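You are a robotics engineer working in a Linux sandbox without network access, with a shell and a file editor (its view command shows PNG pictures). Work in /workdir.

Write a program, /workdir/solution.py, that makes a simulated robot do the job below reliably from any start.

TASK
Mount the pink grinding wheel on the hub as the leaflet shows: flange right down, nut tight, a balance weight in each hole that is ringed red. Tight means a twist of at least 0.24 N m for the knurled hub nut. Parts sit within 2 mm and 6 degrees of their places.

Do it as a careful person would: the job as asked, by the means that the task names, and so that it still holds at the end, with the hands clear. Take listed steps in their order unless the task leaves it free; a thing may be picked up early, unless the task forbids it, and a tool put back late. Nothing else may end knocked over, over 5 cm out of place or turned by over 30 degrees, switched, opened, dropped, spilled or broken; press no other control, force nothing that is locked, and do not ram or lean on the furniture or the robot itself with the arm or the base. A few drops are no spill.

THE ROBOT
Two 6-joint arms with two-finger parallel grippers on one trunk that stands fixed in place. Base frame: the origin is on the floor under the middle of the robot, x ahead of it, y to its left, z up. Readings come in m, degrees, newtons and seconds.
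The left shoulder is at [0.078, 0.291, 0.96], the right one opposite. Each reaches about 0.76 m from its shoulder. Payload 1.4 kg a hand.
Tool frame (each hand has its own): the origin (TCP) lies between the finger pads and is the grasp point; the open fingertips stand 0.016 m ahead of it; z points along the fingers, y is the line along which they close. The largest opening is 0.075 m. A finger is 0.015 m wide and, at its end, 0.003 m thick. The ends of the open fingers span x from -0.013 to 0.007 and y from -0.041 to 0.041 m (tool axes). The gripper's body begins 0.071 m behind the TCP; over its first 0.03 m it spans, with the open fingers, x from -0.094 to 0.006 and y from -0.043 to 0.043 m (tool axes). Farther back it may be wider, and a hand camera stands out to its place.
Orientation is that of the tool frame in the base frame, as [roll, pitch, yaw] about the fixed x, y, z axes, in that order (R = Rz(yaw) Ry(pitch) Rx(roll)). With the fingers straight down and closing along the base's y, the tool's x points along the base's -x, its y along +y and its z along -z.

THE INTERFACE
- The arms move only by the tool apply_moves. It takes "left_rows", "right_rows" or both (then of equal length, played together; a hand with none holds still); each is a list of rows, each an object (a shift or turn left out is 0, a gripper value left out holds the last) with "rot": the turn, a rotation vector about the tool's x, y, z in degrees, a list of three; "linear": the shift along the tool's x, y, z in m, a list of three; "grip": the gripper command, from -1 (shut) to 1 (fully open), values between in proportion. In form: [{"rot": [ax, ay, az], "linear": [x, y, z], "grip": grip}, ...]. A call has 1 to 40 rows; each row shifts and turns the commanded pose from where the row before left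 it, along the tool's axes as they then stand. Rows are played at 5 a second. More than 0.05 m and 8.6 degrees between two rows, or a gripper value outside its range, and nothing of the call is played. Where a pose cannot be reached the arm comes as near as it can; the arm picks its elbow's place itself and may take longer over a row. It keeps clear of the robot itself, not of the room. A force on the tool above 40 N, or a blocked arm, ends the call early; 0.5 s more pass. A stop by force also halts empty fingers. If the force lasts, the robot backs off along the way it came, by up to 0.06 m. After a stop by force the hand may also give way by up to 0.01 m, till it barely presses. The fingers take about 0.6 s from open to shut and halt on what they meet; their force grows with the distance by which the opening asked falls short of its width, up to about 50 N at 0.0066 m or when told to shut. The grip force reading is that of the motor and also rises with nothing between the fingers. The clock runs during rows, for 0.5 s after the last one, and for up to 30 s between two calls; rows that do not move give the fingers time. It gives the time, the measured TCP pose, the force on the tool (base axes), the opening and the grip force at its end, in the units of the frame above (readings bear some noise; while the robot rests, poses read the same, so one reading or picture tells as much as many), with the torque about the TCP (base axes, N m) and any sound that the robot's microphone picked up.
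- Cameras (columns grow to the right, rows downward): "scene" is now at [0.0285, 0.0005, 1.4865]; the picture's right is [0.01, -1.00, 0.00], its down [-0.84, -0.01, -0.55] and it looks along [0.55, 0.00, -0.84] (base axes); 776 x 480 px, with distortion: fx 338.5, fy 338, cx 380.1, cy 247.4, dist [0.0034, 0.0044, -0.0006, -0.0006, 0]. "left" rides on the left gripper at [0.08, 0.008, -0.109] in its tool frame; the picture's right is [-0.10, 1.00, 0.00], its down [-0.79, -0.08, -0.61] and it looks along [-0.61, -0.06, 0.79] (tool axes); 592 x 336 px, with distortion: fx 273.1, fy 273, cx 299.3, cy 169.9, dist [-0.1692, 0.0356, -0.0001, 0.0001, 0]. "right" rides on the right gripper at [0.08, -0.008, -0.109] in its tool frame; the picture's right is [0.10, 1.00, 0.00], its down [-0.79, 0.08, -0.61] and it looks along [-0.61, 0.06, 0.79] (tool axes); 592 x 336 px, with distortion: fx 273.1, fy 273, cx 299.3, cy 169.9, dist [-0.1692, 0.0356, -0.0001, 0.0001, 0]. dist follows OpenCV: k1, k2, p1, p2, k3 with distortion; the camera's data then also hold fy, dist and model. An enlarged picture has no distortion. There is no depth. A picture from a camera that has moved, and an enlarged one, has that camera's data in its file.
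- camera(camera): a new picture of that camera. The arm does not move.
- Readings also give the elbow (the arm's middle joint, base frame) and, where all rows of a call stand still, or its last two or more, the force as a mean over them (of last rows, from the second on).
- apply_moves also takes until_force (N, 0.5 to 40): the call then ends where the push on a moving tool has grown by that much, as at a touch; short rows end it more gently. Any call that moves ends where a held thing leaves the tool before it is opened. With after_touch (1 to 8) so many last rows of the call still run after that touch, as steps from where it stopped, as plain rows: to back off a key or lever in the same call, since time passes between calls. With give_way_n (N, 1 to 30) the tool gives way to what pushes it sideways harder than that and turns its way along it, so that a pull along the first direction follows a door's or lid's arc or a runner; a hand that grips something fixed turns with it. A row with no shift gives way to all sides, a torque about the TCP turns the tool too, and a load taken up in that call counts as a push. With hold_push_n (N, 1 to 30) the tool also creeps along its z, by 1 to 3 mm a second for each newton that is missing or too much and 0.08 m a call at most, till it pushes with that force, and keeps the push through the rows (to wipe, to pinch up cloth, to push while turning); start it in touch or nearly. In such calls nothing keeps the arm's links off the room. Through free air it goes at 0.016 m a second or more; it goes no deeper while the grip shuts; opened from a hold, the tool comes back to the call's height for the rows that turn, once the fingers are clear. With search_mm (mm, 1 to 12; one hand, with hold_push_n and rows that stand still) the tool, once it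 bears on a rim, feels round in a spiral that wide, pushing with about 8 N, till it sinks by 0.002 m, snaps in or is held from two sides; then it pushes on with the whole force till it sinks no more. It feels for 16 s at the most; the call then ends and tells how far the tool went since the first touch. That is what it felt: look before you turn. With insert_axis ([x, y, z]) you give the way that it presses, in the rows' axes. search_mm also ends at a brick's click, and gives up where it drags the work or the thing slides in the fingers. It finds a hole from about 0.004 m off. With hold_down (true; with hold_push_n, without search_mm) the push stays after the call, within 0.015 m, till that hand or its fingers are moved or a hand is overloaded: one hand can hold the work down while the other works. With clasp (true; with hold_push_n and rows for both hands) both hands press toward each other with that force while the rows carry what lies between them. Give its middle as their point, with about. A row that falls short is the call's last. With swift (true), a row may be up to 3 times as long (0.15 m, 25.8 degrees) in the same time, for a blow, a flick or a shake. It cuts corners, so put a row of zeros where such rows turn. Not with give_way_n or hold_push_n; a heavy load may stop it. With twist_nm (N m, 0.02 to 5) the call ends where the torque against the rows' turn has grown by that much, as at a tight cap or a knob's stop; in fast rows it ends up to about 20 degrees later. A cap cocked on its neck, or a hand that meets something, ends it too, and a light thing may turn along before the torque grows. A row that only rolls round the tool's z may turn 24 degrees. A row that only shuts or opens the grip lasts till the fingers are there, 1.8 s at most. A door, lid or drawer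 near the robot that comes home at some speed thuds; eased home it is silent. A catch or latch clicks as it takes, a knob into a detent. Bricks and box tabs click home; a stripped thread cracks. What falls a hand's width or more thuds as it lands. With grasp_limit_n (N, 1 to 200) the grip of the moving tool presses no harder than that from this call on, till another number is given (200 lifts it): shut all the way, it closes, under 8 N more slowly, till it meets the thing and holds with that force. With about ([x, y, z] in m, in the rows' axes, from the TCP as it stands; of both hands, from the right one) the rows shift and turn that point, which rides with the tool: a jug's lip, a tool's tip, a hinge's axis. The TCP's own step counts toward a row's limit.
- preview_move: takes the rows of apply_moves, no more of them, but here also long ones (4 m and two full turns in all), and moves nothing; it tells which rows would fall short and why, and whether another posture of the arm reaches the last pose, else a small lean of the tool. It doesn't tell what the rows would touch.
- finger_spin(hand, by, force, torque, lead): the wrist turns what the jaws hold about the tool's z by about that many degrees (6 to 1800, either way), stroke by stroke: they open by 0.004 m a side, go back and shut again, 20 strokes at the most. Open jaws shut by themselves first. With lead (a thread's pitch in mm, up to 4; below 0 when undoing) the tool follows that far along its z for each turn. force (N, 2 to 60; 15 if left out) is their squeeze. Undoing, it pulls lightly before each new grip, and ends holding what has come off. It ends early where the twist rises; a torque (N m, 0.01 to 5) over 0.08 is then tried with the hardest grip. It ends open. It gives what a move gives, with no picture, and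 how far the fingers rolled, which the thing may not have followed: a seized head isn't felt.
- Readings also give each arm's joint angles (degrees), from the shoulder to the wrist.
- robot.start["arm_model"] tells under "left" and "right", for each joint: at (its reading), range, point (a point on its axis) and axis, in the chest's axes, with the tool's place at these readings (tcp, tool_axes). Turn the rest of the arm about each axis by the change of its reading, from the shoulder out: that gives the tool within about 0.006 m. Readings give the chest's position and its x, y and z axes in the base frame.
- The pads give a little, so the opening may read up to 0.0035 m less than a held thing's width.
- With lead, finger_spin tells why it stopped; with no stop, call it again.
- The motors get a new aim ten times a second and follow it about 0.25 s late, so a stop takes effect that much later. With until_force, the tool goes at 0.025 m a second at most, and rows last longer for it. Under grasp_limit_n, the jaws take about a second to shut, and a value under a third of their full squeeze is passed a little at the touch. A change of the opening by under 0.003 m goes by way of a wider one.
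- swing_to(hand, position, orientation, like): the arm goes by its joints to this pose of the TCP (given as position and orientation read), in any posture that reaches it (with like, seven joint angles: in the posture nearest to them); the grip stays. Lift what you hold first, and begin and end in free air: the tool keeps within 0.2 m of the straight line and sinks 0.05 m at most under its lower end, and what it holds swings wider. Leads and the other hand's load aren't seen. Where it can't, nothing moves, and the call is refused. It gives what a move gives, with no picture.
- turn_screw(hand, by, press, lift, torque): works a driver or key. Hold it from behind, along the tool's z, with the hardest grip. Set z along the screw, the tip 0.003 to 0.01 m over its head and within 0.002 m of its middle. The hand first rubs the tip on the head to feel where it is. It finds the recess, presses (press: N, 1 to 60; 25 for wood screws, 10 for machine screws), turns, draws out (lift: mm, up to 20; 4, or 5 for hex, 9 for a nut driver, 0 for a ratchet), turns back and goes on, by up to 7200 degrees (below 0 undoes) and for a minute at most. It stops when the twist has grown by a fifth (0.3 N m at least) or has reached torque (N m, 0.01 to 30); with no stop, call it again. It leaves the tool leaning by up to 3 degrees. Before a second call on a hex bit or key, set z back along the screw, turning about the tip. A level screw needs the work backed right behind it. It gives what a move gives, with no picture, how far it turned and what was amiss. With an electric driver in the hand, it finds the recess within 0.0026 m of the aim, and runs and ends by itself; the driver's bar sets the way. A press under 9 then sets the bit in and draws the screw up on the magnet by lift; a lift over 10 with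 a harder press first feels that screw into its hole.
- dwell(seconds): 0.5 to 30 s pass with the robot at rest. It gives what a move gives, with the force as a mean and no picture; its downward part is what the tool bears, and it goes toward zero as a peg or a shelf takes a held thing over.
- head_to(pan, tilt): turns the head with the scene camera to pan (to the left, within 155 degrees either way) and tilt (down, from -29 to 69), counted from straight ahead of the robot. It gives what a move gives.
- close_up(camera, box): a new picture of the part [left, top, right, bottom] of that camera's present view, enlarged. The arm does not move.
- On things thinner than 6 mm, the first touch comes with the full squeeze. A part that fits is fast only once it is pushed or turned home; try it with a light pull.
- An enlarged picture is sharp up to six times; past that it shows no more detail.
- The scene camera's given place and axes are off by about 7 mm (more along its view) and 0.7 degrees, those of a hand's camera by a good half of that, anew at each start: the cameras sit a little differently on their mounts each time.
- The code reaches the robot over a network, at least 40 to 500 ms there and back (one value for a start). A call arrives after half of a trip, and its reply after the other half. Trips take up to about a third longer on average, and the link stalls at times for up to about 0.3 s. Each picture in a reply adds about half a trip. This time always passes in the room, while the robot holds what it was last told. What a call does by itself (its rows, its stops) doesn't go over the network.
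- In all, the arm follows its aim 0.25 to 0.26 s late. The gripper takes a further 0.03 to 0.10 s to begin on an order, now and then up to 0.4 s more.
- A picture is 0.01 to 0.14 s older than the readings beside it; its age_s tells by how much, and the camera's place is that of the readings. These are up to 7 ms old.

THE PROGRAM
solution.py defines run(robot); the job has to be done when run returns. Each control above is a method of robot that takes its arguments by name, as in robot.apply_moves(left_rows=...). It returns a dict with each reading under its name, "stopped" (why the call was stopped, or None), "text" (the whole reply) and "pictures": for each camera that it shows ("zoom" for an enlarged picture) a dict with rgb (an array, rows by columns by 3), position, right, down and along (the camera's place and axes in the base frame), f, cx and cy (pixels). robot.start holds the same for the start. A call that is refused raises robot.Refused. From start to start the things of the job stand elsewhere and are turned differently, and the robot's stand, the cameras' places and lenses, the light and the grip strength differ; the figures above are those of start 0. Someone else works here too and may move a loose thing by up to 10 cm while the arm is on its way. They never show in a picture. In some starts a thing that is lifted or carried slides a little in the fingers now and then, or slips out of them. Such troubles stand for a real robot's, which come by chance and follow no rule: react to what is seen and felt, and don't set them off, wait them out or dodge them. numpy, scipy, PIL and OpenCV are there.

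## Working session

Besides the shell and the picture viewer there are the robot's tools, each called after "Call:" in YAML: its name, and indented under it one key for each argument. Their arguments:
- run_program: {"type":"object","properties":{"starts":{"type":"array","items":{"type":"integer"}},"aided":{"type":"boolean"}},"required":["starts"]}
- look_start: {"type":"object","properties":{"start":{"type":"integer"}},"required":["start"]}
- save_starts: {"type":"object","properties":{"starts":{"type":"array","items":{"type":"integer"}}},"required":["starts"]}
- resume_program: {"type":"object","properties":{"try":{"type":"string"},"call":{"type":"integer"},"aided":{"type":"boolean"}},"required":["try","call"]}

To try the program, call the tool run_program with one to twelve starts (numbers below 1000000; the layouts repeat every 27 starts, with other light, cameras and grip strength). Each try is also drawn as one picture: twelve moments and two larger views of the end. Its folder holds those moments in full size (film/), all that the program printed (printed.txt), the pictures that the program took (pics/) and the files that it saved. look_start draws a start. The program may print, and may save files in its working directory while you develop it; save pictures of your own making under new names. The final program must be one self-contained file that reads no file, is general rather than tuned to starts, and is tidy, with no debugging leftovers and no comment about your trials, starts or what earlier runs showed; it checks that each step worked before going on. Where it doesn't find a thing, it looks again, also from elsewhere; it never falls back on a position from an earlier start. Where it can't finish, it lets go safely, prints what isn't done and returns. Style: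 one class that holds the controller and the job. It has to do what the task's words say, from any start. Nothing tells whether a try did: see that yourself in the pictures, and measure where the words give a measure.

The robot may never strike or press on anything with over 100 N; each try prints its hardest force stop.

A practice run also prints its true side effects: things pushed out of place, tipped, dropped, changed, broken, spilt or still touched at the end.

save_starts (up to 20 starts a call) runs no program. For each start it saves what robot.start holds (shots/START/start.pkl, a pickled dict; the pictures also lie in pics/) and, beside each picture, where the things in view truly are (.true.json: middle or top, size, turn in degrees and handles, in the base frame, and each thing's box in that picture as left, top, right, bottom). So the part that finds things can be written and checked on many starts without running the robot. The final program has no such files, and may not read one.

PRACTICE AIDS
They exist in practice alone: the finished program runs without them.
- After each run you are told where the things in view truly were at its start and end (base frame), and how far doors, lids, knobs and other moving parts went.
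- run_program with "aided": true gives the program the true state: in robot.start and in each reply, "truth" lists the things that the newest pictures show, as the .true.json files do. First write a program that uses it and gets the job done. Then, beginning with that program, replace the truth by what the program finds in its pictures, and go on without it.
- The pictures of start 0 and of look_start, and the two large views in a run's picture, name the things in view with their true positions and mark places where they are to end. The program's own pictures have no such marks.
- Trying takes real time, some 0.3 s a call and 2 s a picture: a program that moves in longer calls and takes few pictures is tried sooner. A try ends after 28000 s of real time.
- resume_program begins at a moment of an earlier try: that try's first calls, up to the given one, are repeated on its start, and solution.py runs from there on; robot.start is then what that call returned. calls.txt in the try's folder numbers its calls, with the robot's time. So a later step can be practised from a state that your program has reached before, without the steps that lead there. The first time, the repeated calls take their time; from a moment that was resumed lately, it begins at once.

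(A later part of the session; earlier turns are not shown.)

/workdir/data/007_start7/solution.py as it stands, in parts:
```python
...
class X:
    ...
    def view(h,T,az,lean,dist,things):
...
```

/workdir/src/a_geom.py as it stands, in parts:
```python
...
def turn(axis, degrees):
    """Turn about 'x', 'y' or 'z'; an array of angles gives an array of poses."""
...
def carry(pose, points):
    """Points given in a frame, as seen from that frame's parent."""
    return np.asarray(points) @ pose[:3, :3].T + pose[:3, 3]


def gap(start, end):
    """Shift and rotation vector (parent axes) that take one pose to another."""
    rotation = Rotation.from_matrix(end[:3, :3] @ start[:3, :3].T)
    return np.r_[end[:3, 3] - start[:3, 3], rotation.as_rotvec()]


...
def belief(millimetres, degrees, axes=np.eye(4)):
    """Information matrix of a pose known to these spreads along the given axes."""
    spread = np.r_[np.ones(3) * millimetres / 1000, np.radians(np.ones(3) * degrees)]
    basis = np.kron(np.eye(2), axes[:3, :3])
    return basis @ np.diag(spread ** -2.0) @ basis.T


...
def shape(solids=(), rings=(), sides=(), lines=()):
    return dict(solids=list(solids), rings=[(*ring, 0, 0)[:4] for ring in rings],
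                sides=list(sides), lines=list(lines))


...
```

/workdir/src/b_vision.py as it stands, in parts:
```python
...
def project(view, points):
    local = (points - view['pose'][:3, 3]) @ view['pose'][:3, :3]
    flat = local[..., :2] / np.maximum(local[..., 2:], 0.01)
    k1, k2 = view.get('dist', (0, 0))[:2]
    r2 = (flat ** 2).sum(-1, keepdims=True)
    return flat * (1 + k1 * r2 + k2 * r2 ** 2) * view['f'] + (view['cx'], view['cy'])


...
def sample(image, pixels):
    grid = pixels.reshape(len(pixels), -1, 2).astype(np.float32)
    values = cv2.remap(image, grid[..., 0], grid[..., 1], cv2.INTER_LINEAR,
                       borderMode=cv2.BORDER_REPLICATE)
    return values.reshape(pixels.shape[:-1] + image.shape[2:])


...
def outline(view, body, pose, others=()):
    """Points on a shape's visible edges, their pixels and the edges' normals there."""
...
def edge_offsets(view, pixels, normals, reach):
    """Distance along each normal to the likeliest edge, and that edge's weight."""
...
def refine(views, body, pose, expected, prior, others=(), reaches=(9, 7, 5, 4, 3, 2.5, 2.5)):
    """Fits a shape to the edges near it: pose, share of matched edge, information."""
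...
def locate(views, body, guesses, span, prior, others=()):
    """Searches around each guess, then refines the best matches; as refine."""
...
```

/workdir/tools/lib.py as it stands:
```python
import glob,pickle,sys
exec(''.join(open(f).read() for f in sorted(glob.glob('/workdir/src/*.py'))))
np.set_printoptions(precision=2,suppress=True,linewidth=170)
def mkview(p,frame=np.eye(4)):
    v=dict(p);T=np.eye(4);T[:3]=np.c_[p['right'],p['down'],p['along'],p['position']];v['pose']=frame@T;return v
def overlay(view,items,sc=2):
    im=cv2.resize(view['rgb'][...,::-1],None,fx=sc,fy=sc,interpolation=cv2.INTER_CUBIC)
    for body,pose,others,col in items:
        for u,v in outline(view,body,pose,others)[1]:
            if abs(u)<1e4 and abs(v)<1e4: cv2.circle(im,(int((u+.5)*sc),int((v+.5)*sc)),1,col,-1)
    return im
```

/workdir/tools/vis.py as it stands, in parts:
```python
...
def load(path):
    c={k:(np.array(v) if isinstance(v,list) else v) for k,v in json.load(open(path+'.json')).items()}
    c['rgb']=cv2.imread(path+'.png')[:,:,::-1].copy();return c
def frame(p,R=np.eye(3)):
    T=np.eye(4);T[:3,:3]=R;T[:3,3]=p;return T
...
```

Call:
run_program:
  starts: [1,2,3,4,5,6,8,9,12,20,21,23]
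  aided: true

```text
start 1: the program ran to its end; ended at 17 s after 17 calls; force stops 0; side effects: none; picture: runs/011_start1/film.png
truly, at the start (base frame, m): pink grinding wheel middle [0.529, 0.329, 0.814], turned -122.0 degrees; wheel flange middle [0.65, -0.071, 0.751], turned 147.0 degrees; balance weight middle [0.439, -0.05, 0.751], turned -106.0 degrees; balance weight middle [0.398, -0.09, 0.751], turned -165.0 degrees; knurled hub nut middle [0.415, 0.093, 0.748], turned -73.0 degrees; wheel cradle middle [0.529, 0.329, 0.762], turned -122.0 degrees; small beech block middle [0.492, -0.06, 0.751], turned -90.0 degrees
truly, at the end (base frame, m): pink grinding wheel middle [0.529, 0.329, 0.814], turned -122.0 degrees; wheel flange middle [0.65, -0.071, 0.751], turned 147.0 degrees; balance weight middle [0.439, -0.05, 0.751], turned -106.0 degrees; balance weight middle [0.398, -0.09, 0.751], turned -165.0 degrees; knurled hub nut middle [0.415, 0.093, 0.748], turned -73.0 degrees

start 2: the program ran to its end; ended at 20 s after 17 calls; force stops 0; side effects: none; picture: runs/011_start2/film.png
truly, at the start (base frame, m): pink grinding wheel middle [0.46, 0.215, 0.814], turned -103.0 degrees; wheel flange middle [0.678, 0.025, 0.751], turned -43.0 degrees; balance weight middle [0.444, -0.148, 0.751], turned 89.0 degrees; balance weight middle [0.562, -0.193, 0.751], turned 48.0 degrees; knurled hub nut middle [0.441, -0.007, 0.748], turned 57.0 degrees; wheel cradle middle [0.46, 0.215, 0.762], turned -103.0 degrees; small beech block middle [0.492, -0.11, 0.751], turned -90.0 degrees
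truly, at the end (base frame, m): pink grinding wheel middle [0.46, 0.215, 0.814], turned -103.0 degrees; wheel flange middle [0.678, 0.025, 0.751], turned -43.0 degrees; balance weight middle [0.444, -0.148, 0.751], turned 89.0 degrees; balance weight middle [0.562, -0.193, 0.751], turned 48.0 degrees; knurled hub nut middle [0.441, -0.007, 0.748], turned 57.0 degrees

start 3: the program ran to its end; ended at 15 s after 17 calls; force stops 0; side effects: none; picture: runs/011_start3/film.png
truly, at the start (base frame, m): pink grinding wheel middle [0.438, 0.369, 0.814], turned -112.0 degrees; wheel flange middle [0.492, -0.018, 0.751], turned -120.0 degrees; balance weight middle [0.405, 0.004, 0.751], turned 131.0 degrees; balance weight middle [0.475, -0.126, 0.751], turned 36.0 degrees; knurled hub nut middle [0.267, 0.153, 0.748], turned -83.0 degrees; wheel cradle middle [0.438, 0.369, 0.762], turned -112.0 degrees; small beech block middle [0.392, -0.06, 0.751], turned -90.0 degrees; leaflet middle [0.669, 0.239, 0.873], turned -91.0 degrees
truly, at the end (base frame, m): pink grinding wheel middle [0.438, 0.369, 0.814], turned -112.0 degrees; wheel flange middle [0.492, -0.018, 0.751], turned -120.0 degrees; balance weight middle [0.405, 0.004, 0.751], turned 131.0 degrees; balance weight middle [0.475, -0.126, 0.751], turned 36.0 degrees; knurled hub nut middle [0.267, 0.153, 0.748], turned -83.0 degrees; wheel cradle middle [0.438, 0.369, 0.762], turned -112.0 degrees

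start 4: the program ran to its end; ended at 21 s after 17 calls; force stops 0; side effects: none; picture: runs/011_start4/film.png
truly, at the start (base frame, m): pink grinding wheel middle [0.414, 0.164, 0.814], turned -63.0 degrees; wheel flange middle [0.55, -0.066, 0.751], turned -21.0 degrees; balance weight middle [0.386, -0.036, 0.751], turned 40.0 degrees; balance weight middle [0.376, -0.179, 0.751], turned -165.0 degrees; knurled hub nut middle [0.362, 0.021, 0.748], turned -31.0 degrees; wheel cradle middle [0.414, 0.164, 0.762], turned -63.0 degrees; small beech block middle [0.442, -0.16, 0.751], turned -90.0 degrees
truly, at the end (base frame, m): pink grinding wheel middle [0.414, 0.164, 0.814], turned -63.0 degrees; wheel flange middle [0.55, -0.066, 0.751], turned -21.0 degrees; balance weight middle [0.386, -0.036, 0.751], turned 40.0 degrees; balance weight middle [0.376, -0.179, 0.751], turned -165.0 degrees; knurled hub nut middle [0.362, 0.021, 0.748], turned -31.0 degrees

start 5: the program ran to its end; ended at 19 s after 17 calls; force stops 0; side effects: none; picture: runs/011_start5/film.png
truly, at the start (base frame, m): pink grinding wheel middle [0.606, 0.159, 0.814], turned -73.0 degrees; wheel flange middle [0.539, -0.114, 0.751], turned -28.0 degrees; balance weight middle [0.371, -0.088, 0.751], turned 144.0 degrees; balance weight middle [0.373, -0.127, 0.751], turned -151.0 degrees; knurled hub nut middle [0.44, -0.014, 0.748], turned -127.0 degrees; small beech block middle [0.442, -0.16, 0.751], turned -90.0 degrees; wheel cradle middle [0.606, 0.159, 0.762], turned -73.0 degrees
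truly, at the end (base frame, m): pink grinding wheel middle [0.606, 0.159, 0.814], turned -73.0 degrees; wheel flange middle [0.539, -0.114, 0.751], turned -28.0 degrees; balance weight middle [0.371, -0.088, 0.751], turned 144.0 degrees; balance weight middle [0.373, -0.127, 0.751], turned -151.0 degrees; knurled hub nut middle [0.44, -0.014, 0.748], turned -127.0 degrees

start 6: the program ran to its end; ended at 15 s after 17 calls; force stops 0; side effects: none; picture: runs/011_start6/film.png
truly, at the start (base frame, m): pink grinding wheel middle [0.538, 0.26, 0.814], turned -76.0 degrees; wheel flange middle [0.597, -0.054, 0.751], turned -71.0 degrees; balance weight middle [0.434, -0.084, 0.751], turned -133.0 degrees; balance weight middle [0.518, -0.189, 0.751], turned -72.0 degrees; knurled hub nut middle [0.374, 0.043, 0.748], turned -162.0 degrees; wheel cradle middle [0.538, 0.26, 0.762], turned -76.0 degrees; small beech block middle [0.442, -0.16, 0.751], turned -90.0 degrees
truly, at the end (base frame, m): pink grinding wheel middle [0.538, 0.26, 0.814], turned -76.0 degrees; wheel flange middle [0.597, -0.054, 0.751], turned -71.0 degrees; balance weight middle [0.434, -0.084, 0.751], turned -133.0 degrees; balance weight middle [0.518, -0.189, 0.751], turned -72.0 degrees; knurled hub nut middle [0.374, 0.043, 0.748], turned -162.0 degrees

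start 8: the program ran to its end; ended at 18 s after 17 calls; force stops 0; side effects: none; picture: runs/011_start8/film.png
truly, at the start (base frame, m): pink grinding wheel middle [0.508, 0.186, 0.814], turned -109.0 degrees; wheel flange middle [0.615, -0.057, 0.751], turned 117.0 degrees; balance weight middle [0.415, -0.136, 0.751], turned -158.0 degrees; balance weight middle [0.518, -0.234, 0.751], turned 179.0 degrees; knurled hub nut middle [0.475, -0.122, 0.748], turned 109.0 degrees; small beech block middle [0.442, -0.21, 0.751], turned -90.0 degrees; wheel cradle middle [0.508, 0.186, 0.762], turned -109.0 degrees
truly, at the end (base frame, m): pink grinding wheel middle [0.508, 0.186, 0.814], turned -109.0 degrees; wheel flange middle [0.615, -0.057, 0.751], turned 117.0 degrees; balance weight middle [0.415, -0.136, 0.751], turned -158.0 degrees; balance weight middle [0.518, -0.234, 0.751], turned 179.0 degrees; knurled hub nut middle [0.475, -0.122, 0.748], turned 109.0 degrees

start 9: the program ran to its end; ended at 24 s after 17 calls; force stops 0; side effects: none; picture: runs/011_start9/film.png
truly, at the start (base frame, m): pink grinding wheel middle [0.529, 0.245, 0.814], turned -116.0 degrees; wheel flange middle [0.596, -0.147, 0.751], turned 77.0 degrees; balance weight middle [0.36, -0.128, 0.751], turned 48.0 degrees; balance weight middle [0.382, -0.191, 0.751], turned -119.0 degrees; knurled hub nut middle [0.454, -0.071, 0.748], turned -172.0 degrees; small beech block middle [0.442, -0.16, 0.751], turned -90.0 degrees; wheel cradle middle [0.529, 0.245, 0.762], turned -116.0 degrees
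truly, at the end (base frame, m): pink grinding wheel middle [0.529, 0.245, 0.814], turned -116.0 degrees; wheel flange middle [0.596, -0.147, 0.751], turned 77.0 degrees; balance weight middle [0.36, -0.128, 0.751], turned 48.0 degrees; balance weight middle [0.382, -0.191, 0.751], turned -119.0 degrees; knurled hub nut middle [0.454, -0.071, 0.748], turned -172.0 degrees

start 12: the program ran to its end; ended at 19 s after 17 calls; force stops 0; side effects: none; picture: runs/011_start12/film.png
truly, at the start (base frame, m): pink grinding wheel middle [0.561, 0.197, 0.814], turned -106.0 degrees; wheel flange middle [0.542, -0.151, 0.751], turned 163.0 degrees; balance weight middle [0.336, -0.059, 0.751], turned 176.0 degrees; balance weight middle [0.42, -0.224, 0.751], turned 115.0 degrees; knurled hub nut middle [0.329, -0.037, 0.748], turned -75.0 degrees; small beech block middle [0.442, -0.16, 0.751], turned -90.0 degrees; wheel cradle middle [0.561, 0.197, 0.762], turned -106.0 degrees
truly, at the end (base frame, m): pink grinding wheel middle [0.561, 0.197, 0.814], turned -106.0 degrees; wheel flange middle [0.542, -0.151, 0.751], turned 163.0 degrees; balance weight middle [0.336, -0.059, 0.751], turned 176.0 degrees; balance weight middle [0.42, -0.224, 0.751], turned 115.0 degrees; knurled hub nut middle [0.329, -0.037, 0.748], turned -75.0 degrees

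start 20: the program ran to its end; ended at 18 s after 17 calls; force stops 0; side effects: none; picture: runs/011_start20/film.png
truly, at the start (base frame, m): pink grinding wheel middle [0.405, 0.193, 0.814], turned -98.0 degrees; wheel flange middle [0.537, -0.095, 0.751], turned 130.0 degrees; balance weight middle [0.442, -0.084, 0.751], turned 130.0 degrees; balance weight middle [0.343, -0.153, 0.751], turned 61.0 degrees; knurled hub nut middle [0.37, 0.028, 0.748], turned 177.0 degrees; wheel cradle middle [0.405, 0.193, 0.762], turned -98.0 degrees; small beech block middle [0.442, -0.16, 0.751], turned -90.0 degrees
truly, at the end (base frame, m): pink grinding wheel middle [0.405, 0.193, 0.814], turned -98.0 degrees; wheel flange middle [0.537, -0.095, 0.751], turned 130.0 degrees; balance weight middle [0.442, -0.084, 0.751], turned 130.0 degrees; balance weight middle [0.343, -0.153, 0.751], turned 61.0 degrees; knurled hub nut middle [0.37, 0.028, 0.748], turned 177.0 degrees

start 21: the program ran to its end; ended at 21 s after 17 calls; force stops 0; side effects: none; picture: runs/011_start21/film.png
truly, at the start (base frame, m): pink grinding wheel middle [0.461, 0.319, 0.814], turned -98.0 degrees; wheel flange middle [0.63, 0.003, 0.751], turned 175.0 degrees; balance weight middle [0.471, -0.022, 0.766], turned -85.0 degrees; balance weight middle [0.533, -0.187, 0.751], turned -96.0 degrees; knurled hub nut middle [0.407, -0.018, 0.748], turned -31.0 degrees; small beech block middle [0.473, -0.044, 0.751], turned -85.0 degrees; wheel cradle middle [0.461, 0.319, 0.762], turned -98.0 degrees
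truly, at the end (base frame, m): pink grinding wheel middle [0.461, 0.319, 0.814], turned -98.0 degrees; wheel flange middle [0.63, 0.003, 0.751], turned 175.0 degrees; balance weight middle [0.471, -0.022, 0.766], turned -85.0 degrees; balance weight middle [0.533, -0.187, 0.751], turned -96.0 degrees; knurled hub nut middle [0.407, -0.018, 0.748], turned -31.0 degrees; wheel cradle middle [0.461, 0.319, 0.762], turned -98.0 degrees

start 23: the program ran to its end; ended at 15 s after 17 calls; force stops 0; side effects: none; picture: runs/011_start23/film.png
truly, at the start (base frame, m): pink grinding wheel middle [0.419, 0.338, 0.814], turned -73.0 degrees; wheel flange middle [0.574, 0.03, 0.751], turned 23.0 degrees; balance weight middle [0.347, 0.013, 0.751], turned 155.0 degrees; balance weight middle [0.448, -0.102, 0.751], turned -112.0 degrees; knurled hub nut middle [0.299, 0.194, 0.748], turned 128.0 degrees; small beech block middle [0.392, -0.06, 0.751], turned -90.0 degrees; wheel cradle middle [0.419, 0.338, 0.762], turned -73.0 degrees
truly, at the end (base frame, m): pink grinding wheel middle [0.419, 0.338, 0.814], turned -73.0 degrees; wheel flange middle [0.574, 0.03, 0.751], turned 23.0 degrees; balance weight middle [0.347, 0.013, 0.751], turned 155.0 degrees; balance weight middle [0.448, -0.102, 0.751], turned -112.0 degrees; knurled hub nut middle [0.299, 0.194, 0.748], turned 128.0 degrees; wheel cradle middle [0.419, 0.338, 0.762], turned -73.0 degrees
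```

```bash
cd /workdir; mkdir -p data/over; for d in runs/011_start*; do cp $d/out.pkl data/over/${d##*start}.pkl; done
cat > /tmp/t.py <<'EOF'
exec(open('/workdir/tools/lib.py').read())
ims=[]
for f in sorted(glob.glob('data/over/*.pkl')):
    o=pickle.load(open(f,'rb'));im=o['over']['rgb'][:400,60:700,::-1].copy();cv2.putText(im,f[10:-4],(3,14),0,.5,(0,255,255));ims.append(im)
cv2.imwrite('/tmp/a.png',np.vstack([np.hstack(ims[i:i+3]) for i in range(0,12,3)]))
EOF
python3 /tmp/t.py
```

```text
(no output)
```

View /tmp/a.png

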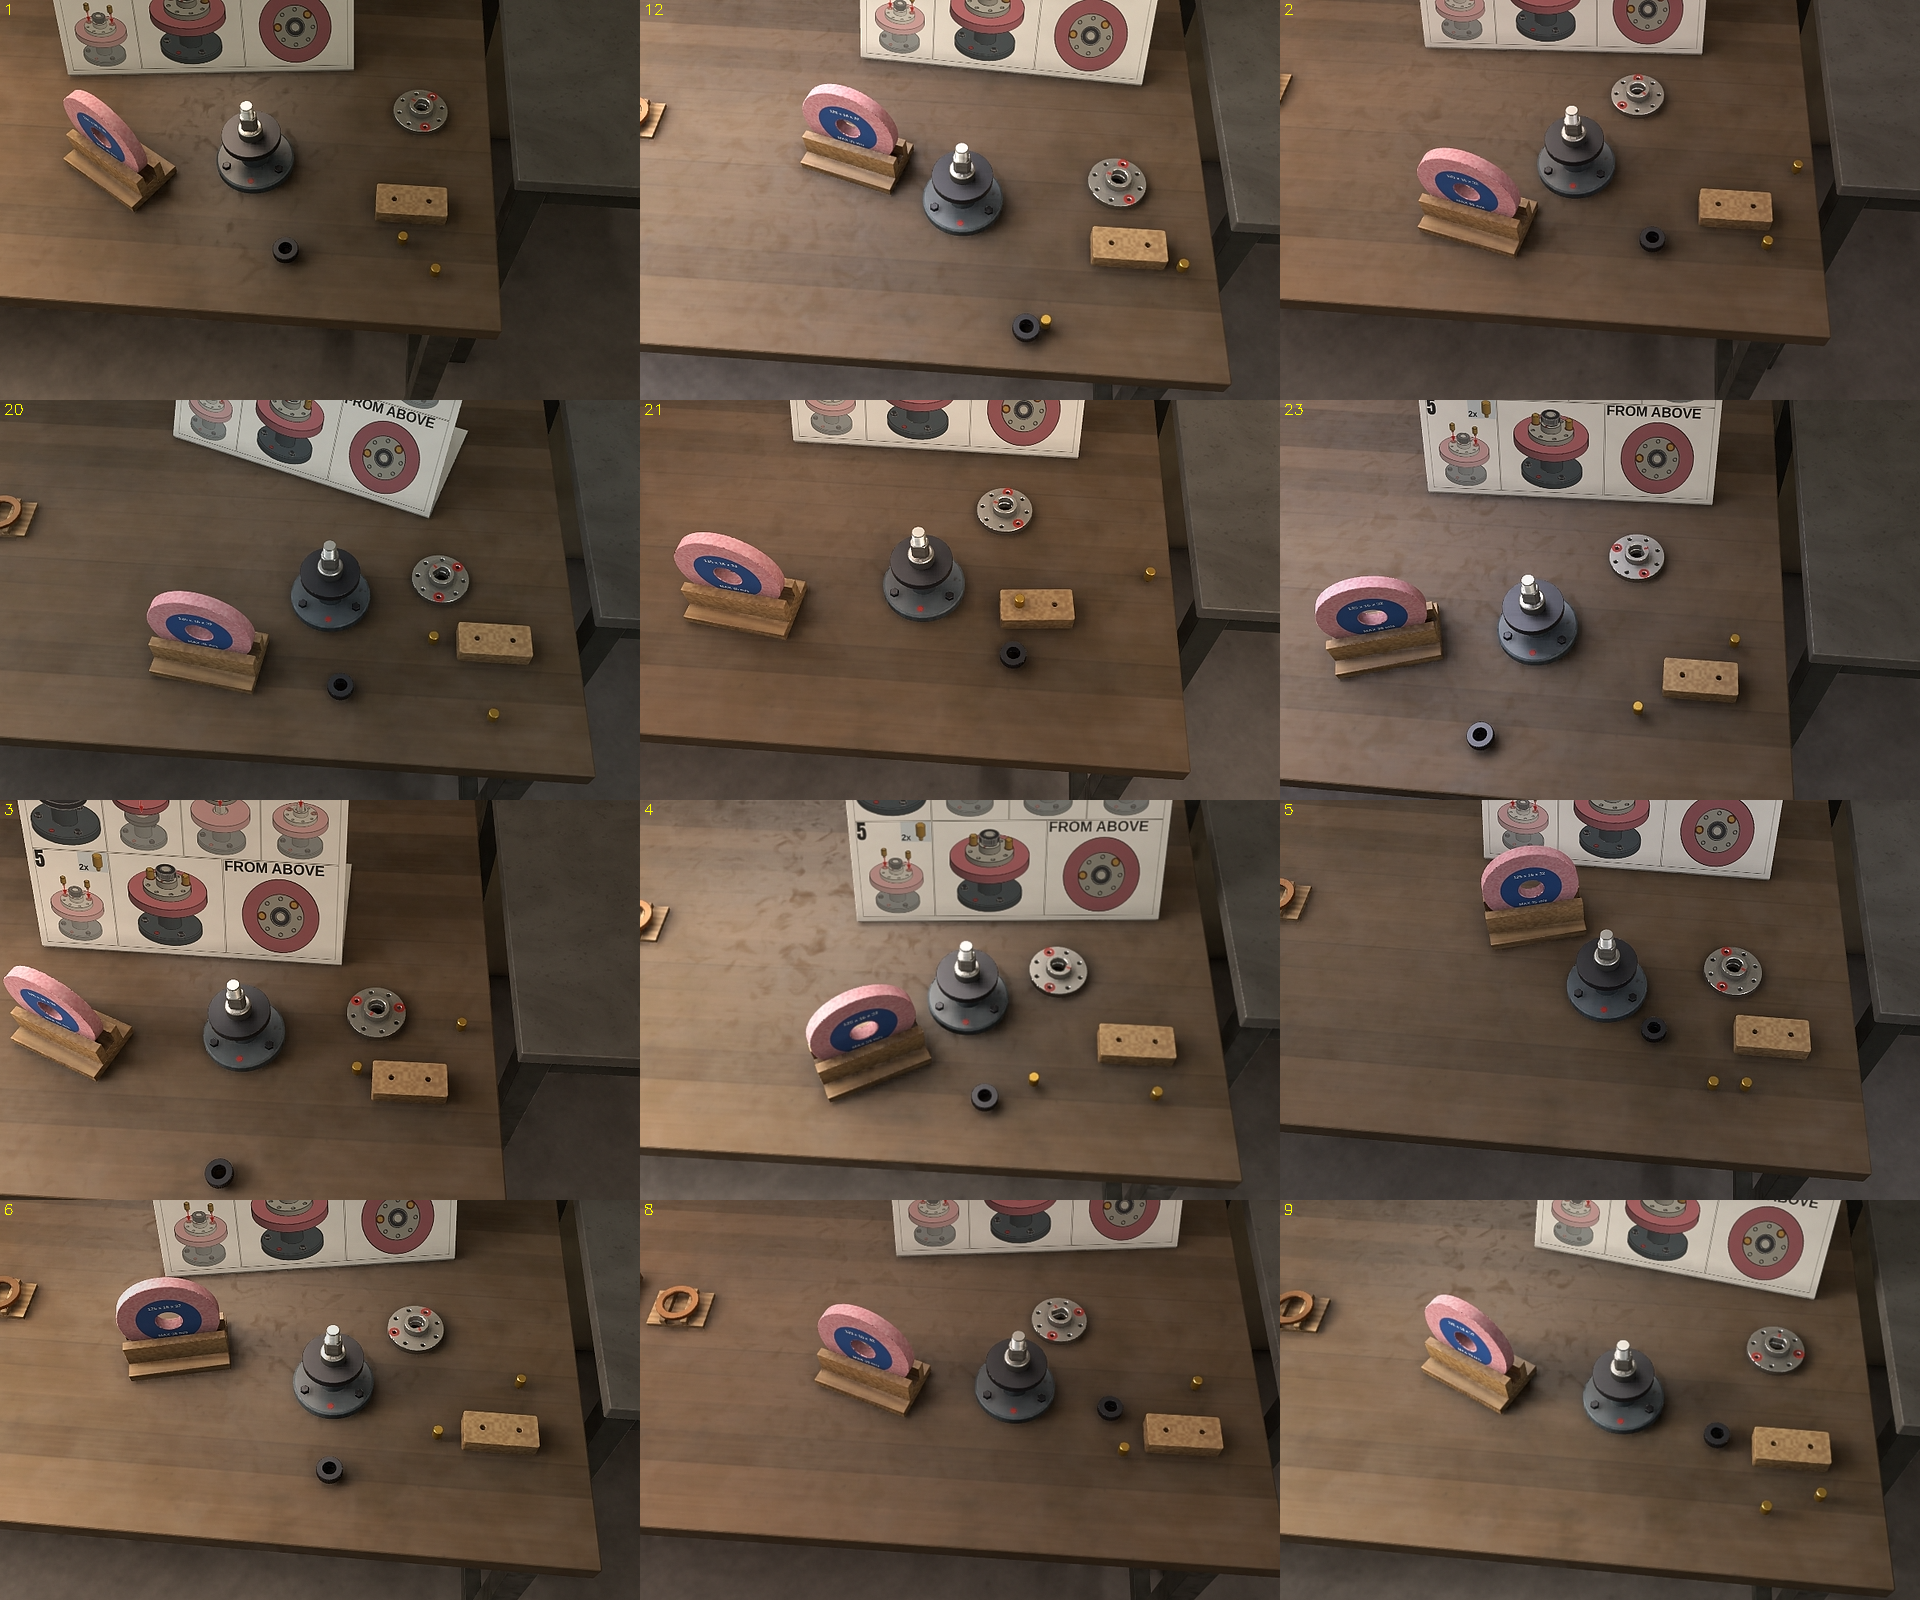

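```bash
cd /workdir; cat > /tmp/t.py <<'EOF'
exec(open('/workdir/tools/lib.py').read())
def feats(rgb):
    L=np.log(cv2.GaussianBlur(rgb.astype(np.float32),(0,0),1)+10)
    L-=np.median(L.reshape(-1,3),0)
    return L
rows=[]
for s in(20,4,21,23):
    o=pickle.load(open(f'data/over/{s}.pkl','rb'));L=feats(o['over']['rgb'])
    r,g,b=np.moveaxis(L,-1,0)
    ms=[r-2*g+b,g-b,b-r,b]
    rows.append(np.hstack([cv2.resize(cv2.applyColorMap(np.clip(m*128+128,0,255).astype(np.uint8),cv2.COLORMAP_TURBO),None,fx=.62,fy=.62,interpolation=cv2.INTER_AREA) for m in ms]))
cv2.imwrite('/tmp/a.png',np.vstack(rows))
EOF
python3 /tmp/t.py
```

```text
(no output)
```

View /tmp/a.png

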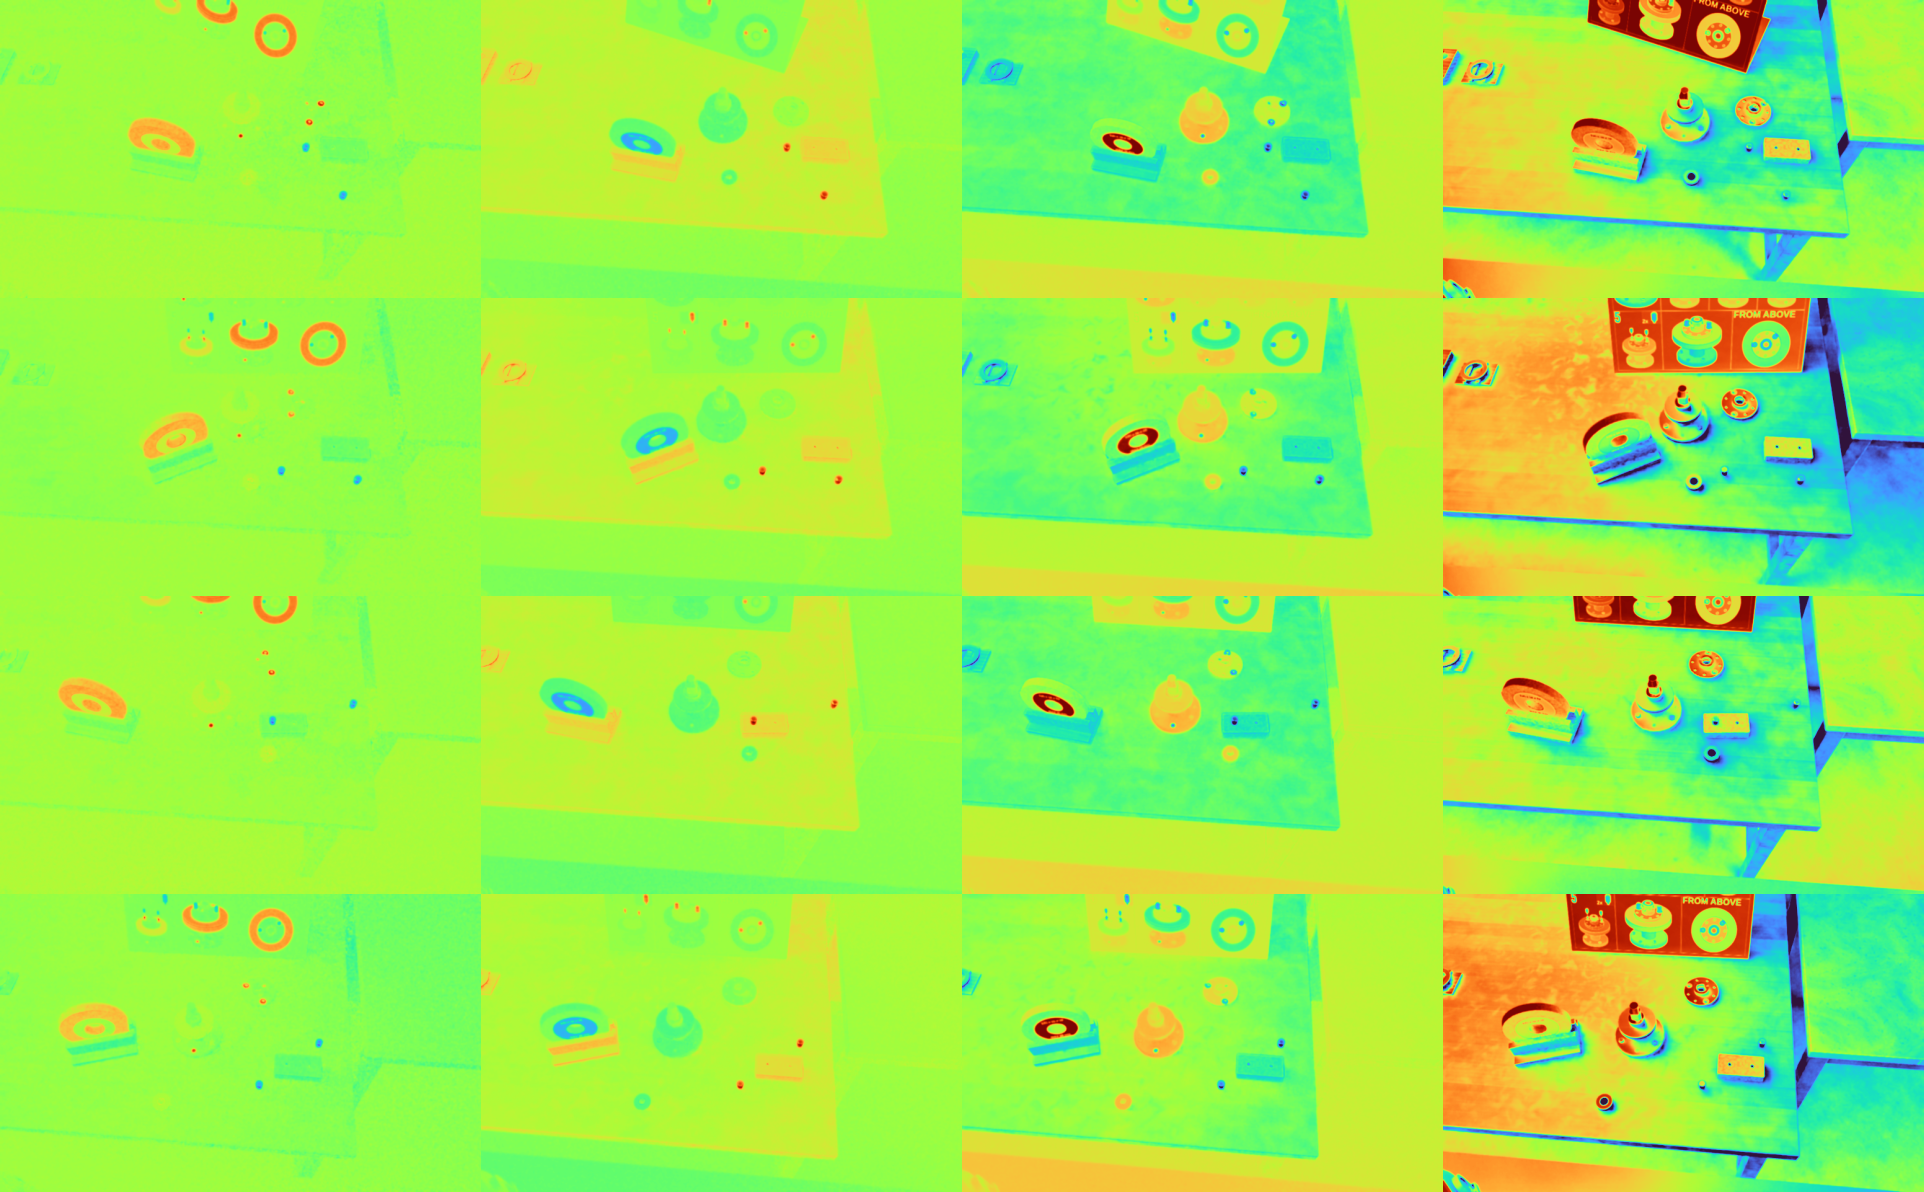

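```bash
cd /workdir; cat > src/b_vision2.py <<'EOF'

def tint(view, mix, blur=1.0):
    """A mix of the logarithms of red, green and blue, counted from the picture's median."""
    smooth = cv2.GaussianBlur(view['rgb'].astype(np.float32), (0, 0), blur)
    values = np.log(smooth + 10) @ np.float32(mix)
    return values - np.median(values)


def patch(view, pixels):
    """Mask of the convex patch around pixels."""
    mask = np.zeros(view['rgb'].shape[:2], np.uint8)
    cv2.fillConvexPoly(mask, cv2.convexHull(np.int32(pixels)), 1)
    return cv2.dilate(mask, np.ones((7, 7), np.uint8)) > 0


def spots(values, size, count):
    """Pixels of the strongest blobs of about that radius."""
    score = cv2.GaussianBlur(values, (0, 0), size / 2) - cv2.GaussianBlur(values, (0, 0), size * 1.5)
    for _ in range(count):
        _, strength, _, pixel = cv2.minMaxLoc(score)
        if strength > 0.04:
            yield pixel
        cv2.circle(score, pixel, int(2 * size), 0, -1)


def regions(mask, least):
    """Pixels of a mask's connected regions that are wider than least, largest first."""
    mask = cv2.morphologyEx(np.uint8(mask), cv2.MORPH_OPEN, np.ones((least, least), np.uint8))
    contours, _ = cv2.findContours(mask, cv2.RETR_EXTERNAL, cv2.CHAIN_APPROX_NONE)
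    return [contour[:, 0] for contour in sorted(contours, key=cv2.contourArea, reverse=True)]


def redness(view, pose, points):
    """Mean redness over each group of points, given in millimetres in a part's frame."""
    return sample(tint(view, RED), project(view, carry(pose, np.array(points) / 1000))).mean(-1)


def face_mark(view, body, pose):
    """The pose turned about its axis so that the shape's red mark lies on the one seen."""
    spins = turn('z', np.arange(0, 360, body['mark'][2]))
    marks = [carry(spin, [(body['mark'][0] + d, 0, body['mark'][1]) for d in (-1, 0, 1)])
             for spin in spins]
    return pose @ spins[redness(view, pose, marks).argmax()]

EOF
cat > /tmp/t.py <<'EOF'
exec(open('/workdir/tools/lib.py').read())
RED,BLUE=(1,-2,1),(-1,0,1)
CUES=dict(wheel=(BLUE,22,74),hub=(BLUE,50,25),flange=(RED,6,10),nut=(BLUE,15,12),weight=((-1,3,-2),7,15))
ims=[]
for f in sorted(glob.glob('data/over/*.pkl')):
    o=pickle.load(open(f,'rb'));v=mkview(o['over']);im=v['rgb'][...,::-1].copy()
    white=tint(v,(-2,0,3));white[240:]=0
    lf=regions(white>.75*np.percentile(white,99),7)[0]
    skip=patch(v,lf);cv2.polylines(im,[cv2.convexHull(lf)],True,(255,0,255))
    for c in regions((tint(v,(-1,3,-2),2)>.22)&~skip,15): cv2.polylines(im,[c],True,(0,255,255))
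    for name,(mix,size,h) in CUES.items():
        val=tint(v,mix)*~skip
        for i,p in enumerate(spots(val,size/1000*v['f']/.85,3)):
            cv2.putText(im,name[0].upper()+name[-1]+str(i),p,0,.45,(0,255,0));cv2.circle(im,p,2,(0,0,255),-1)
            if i==0 and name in('wheel','hub','flange'):
                m=np.zeros(skip.shape,np.uint8);cv2.circle(m,p,int(.055*v['f']/.85),1,-1);skip|=m>0
    ims.append(im[:400,60:700])
cv2.imwrite('/tmp/a.png',np.vstack([np.hstack(ims[i:i+3]) for i in range(0,12,3)]))
EOF
python3 /tmp/t.py
```

```text
(no output)
```

View /tmp/a.png

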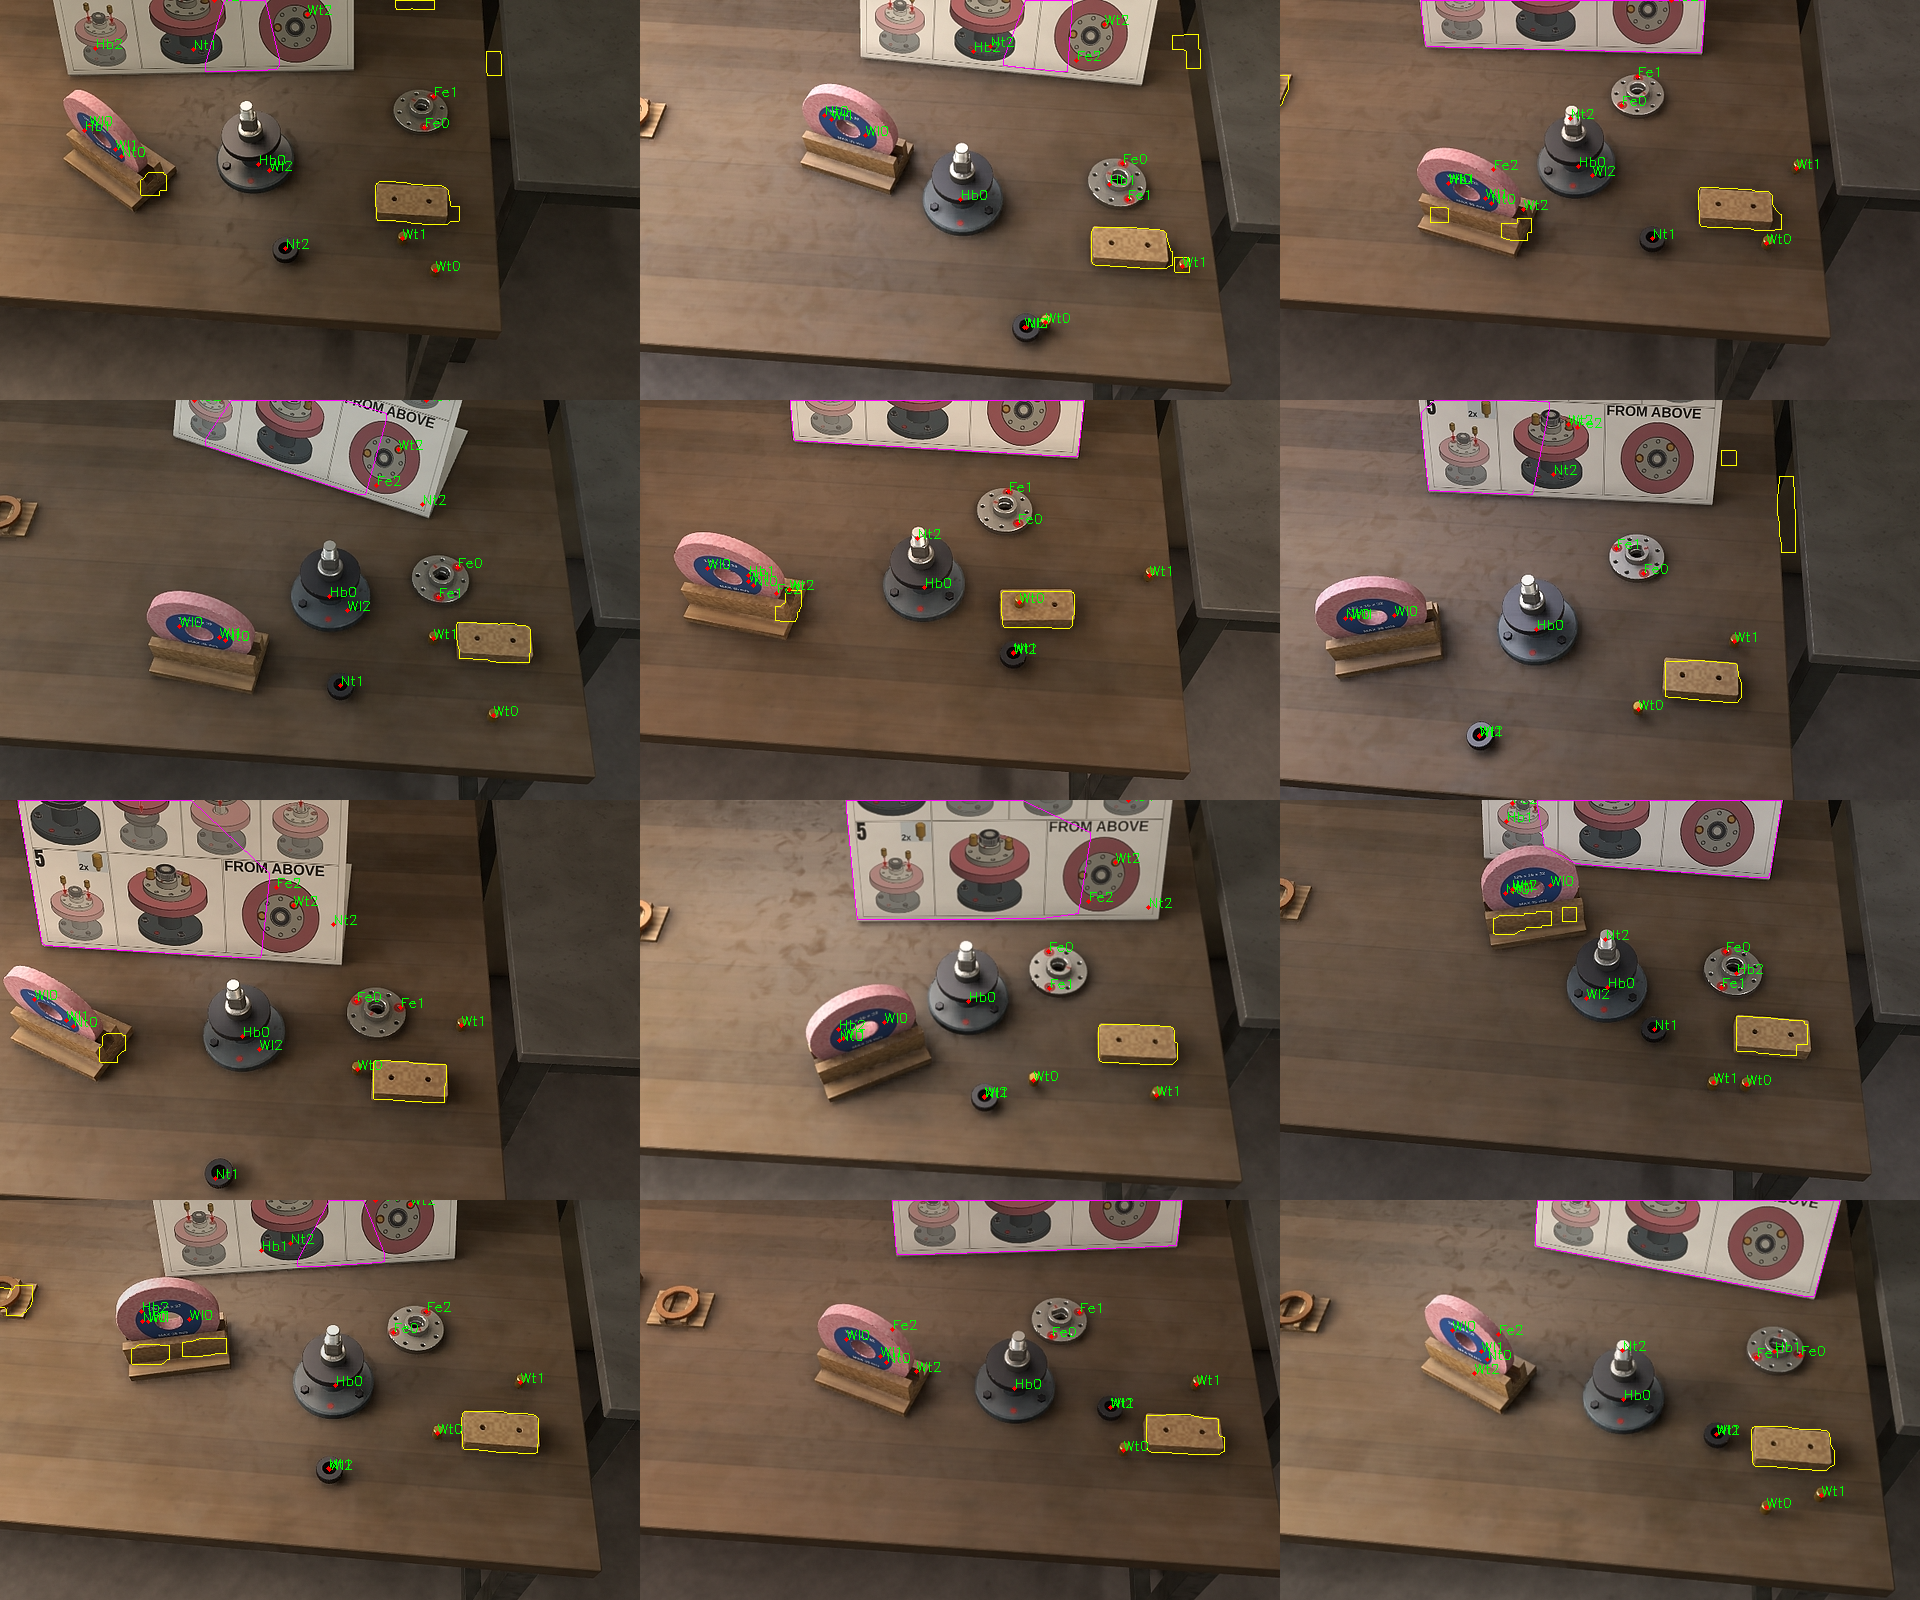

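```bash
cd /workdir; cat > /tmp/t.py <<'EOF'
exec(open('/workdir/tools/lib.py').read())
# refit finger outline from zooms; straight edge x=5.5
S=[[-10.,14],[-18.5,5],[-25,-5],[-34.5,-20],[-45,-35]];B=[[3.,13],[4.8,3],[6.4,-7],[13.7,-26],[24.4,-51]];E=[16.]
def fs(w):
    lines,half=[],w*500
    for side in(-1,1):
        lines+=[[(x,side*half,z) for x,z in S],[(6,side*(half+t),z) for t,z in B],[(6,side*(half+t),E[0]) for t in(.3,1.1,2)]]
    return shape(lines=lines)
D=[]
for f in sorted(glob.glob('data/over/*.pkl')):
    o=pickle.load(open(f,'rb'))
    for g in(1,-.4):
        p,T,w=o['left',g];v=mkview(p,inv(T));D.append([v,w,locate([v],fs(w),[np.eye(4)],.025,belief(8,.4))[0]])
pars=[(S[i],0) for i in range(5)]+[(B[i],0) for i in range(5)]
for it in range(6):
    A=[];b=[];W=[];Q=[]
    for d in D:
        v,w,P=d;P,q,_=refine([v],fs(w),P,np.eye(4),belief(8,.4),reaches=(4,3,2.5));d[2]=P;Q.append(q)
        pts,px,n=outline(v,fs(w),P);off,wt=edge_offsets(v,px,n,3);wt=wt*((px>3)&(px<(588,332))).all(1);J=[]
        for l,i in pars:
            l[i]+=1e-4;px2=outline(v,fs(w),P)[1];l[i]-=1e-4
            J.append(((px2-px)*n).sum(1)*1e4 if len(px2)==len(px) else 0*off)
        A.append(np.array(J).T);b.append(off);W.append(wt/(1+(off/.8)**2))
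    A=np.vstack(A);b=np.concatenate(b);W=np.concatenate(W);x=np.linalg.solve(A.T@(A*W[:,None])+np.eye(10),A.T@(W*b))
    for (l,i),dx in zip(pars,x): l[i]+=dx
print(np.array(S)[:,0],np.array(B)[:,0],np.array(Q))
G=np.array([gap(np.eye(4),d[2])*[1e3,1e3,1e3,57,57,57] for d in D]);print(np.c_[G[::2],G[1::2]-G[::2]]);print(G.mean(0))
EOF
python3 /tmp/t.py
```

```text
[-10.59 -18.58 -24.72 -34.29 -43.41] [ 2.98  4.89  6.22 13.77 24.21] [0.75 0.64 0.86 0.66 0.8  0.67 0.88 0.66 0.89 0.68 0.8  0.65 0.89 0.7  0.87 0.63 0.88 0.66 0.82 0.71 0.77 0.66 0.82 0.7 ]
[[  3.66  -3.18   0.86  -0.05   0.13  -0.41   2.1    0.57  -4.41   0.29  -0.37   0.77]
 [  0.09  -0.85  -6.62  -0.37   0.2   -0.59   1.74   0.92  -2.88   0.38  -0.27   1.05]
 [  8.32   2.26  -8.04   0.16   0.27  -0.6    1.21   0.28  -2.1    0.03  -0.37   0.98]
 [  5.22   3.38  -7.94  -0.02   0.03  -0.51   1.03   0.32  -1.17   0.25   0.1    0.59]
 [  4.29   2.29  -5.55  -0.02   0.19  -0.47   1.45   0.53  -2.31   0.37  -0.13   0.83]
 [  3.65  -1.22  -1.53  -0.04   0.04  -0.58   1.5    0.6   -2.45   0.3   -0.43   1.07]
 [ -0.04   1.7   -8.2   -0.54  -0.04  -0.3    1.08   0.24  -1.51   0.42  -0.34   0.63]
 [ -2.07  -3.41  -3.65  -0.34   0.11  -0.61   1.48   0.68  -2.67   0.46  -0.39   1.  ]
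 [ -4.14  -0.21   0.28  -0.3   -0.2   -0.54   1.22   0.3   -1.81   0.32   0.06   0.95]
 [  5.45  -3.71  -6.53   0.02   0.06  -0.65   1.34   0.51  -2.14   0.23  -0.25   1.09]
 [  8.97  -5.08  -3.68   0.62   0.18  -0.62   0.6    0.47  -0.59  -0.06  -0.58   1.17]
 [  4.34  -1.15 -10.44  -0.26  -0.09  -0.54   1.7    0.6   -2.32   0.32  -0.31   1.2 ]]
[ 3.83 -0.51 -6.18  0.04 -0.06 -0.06]
```

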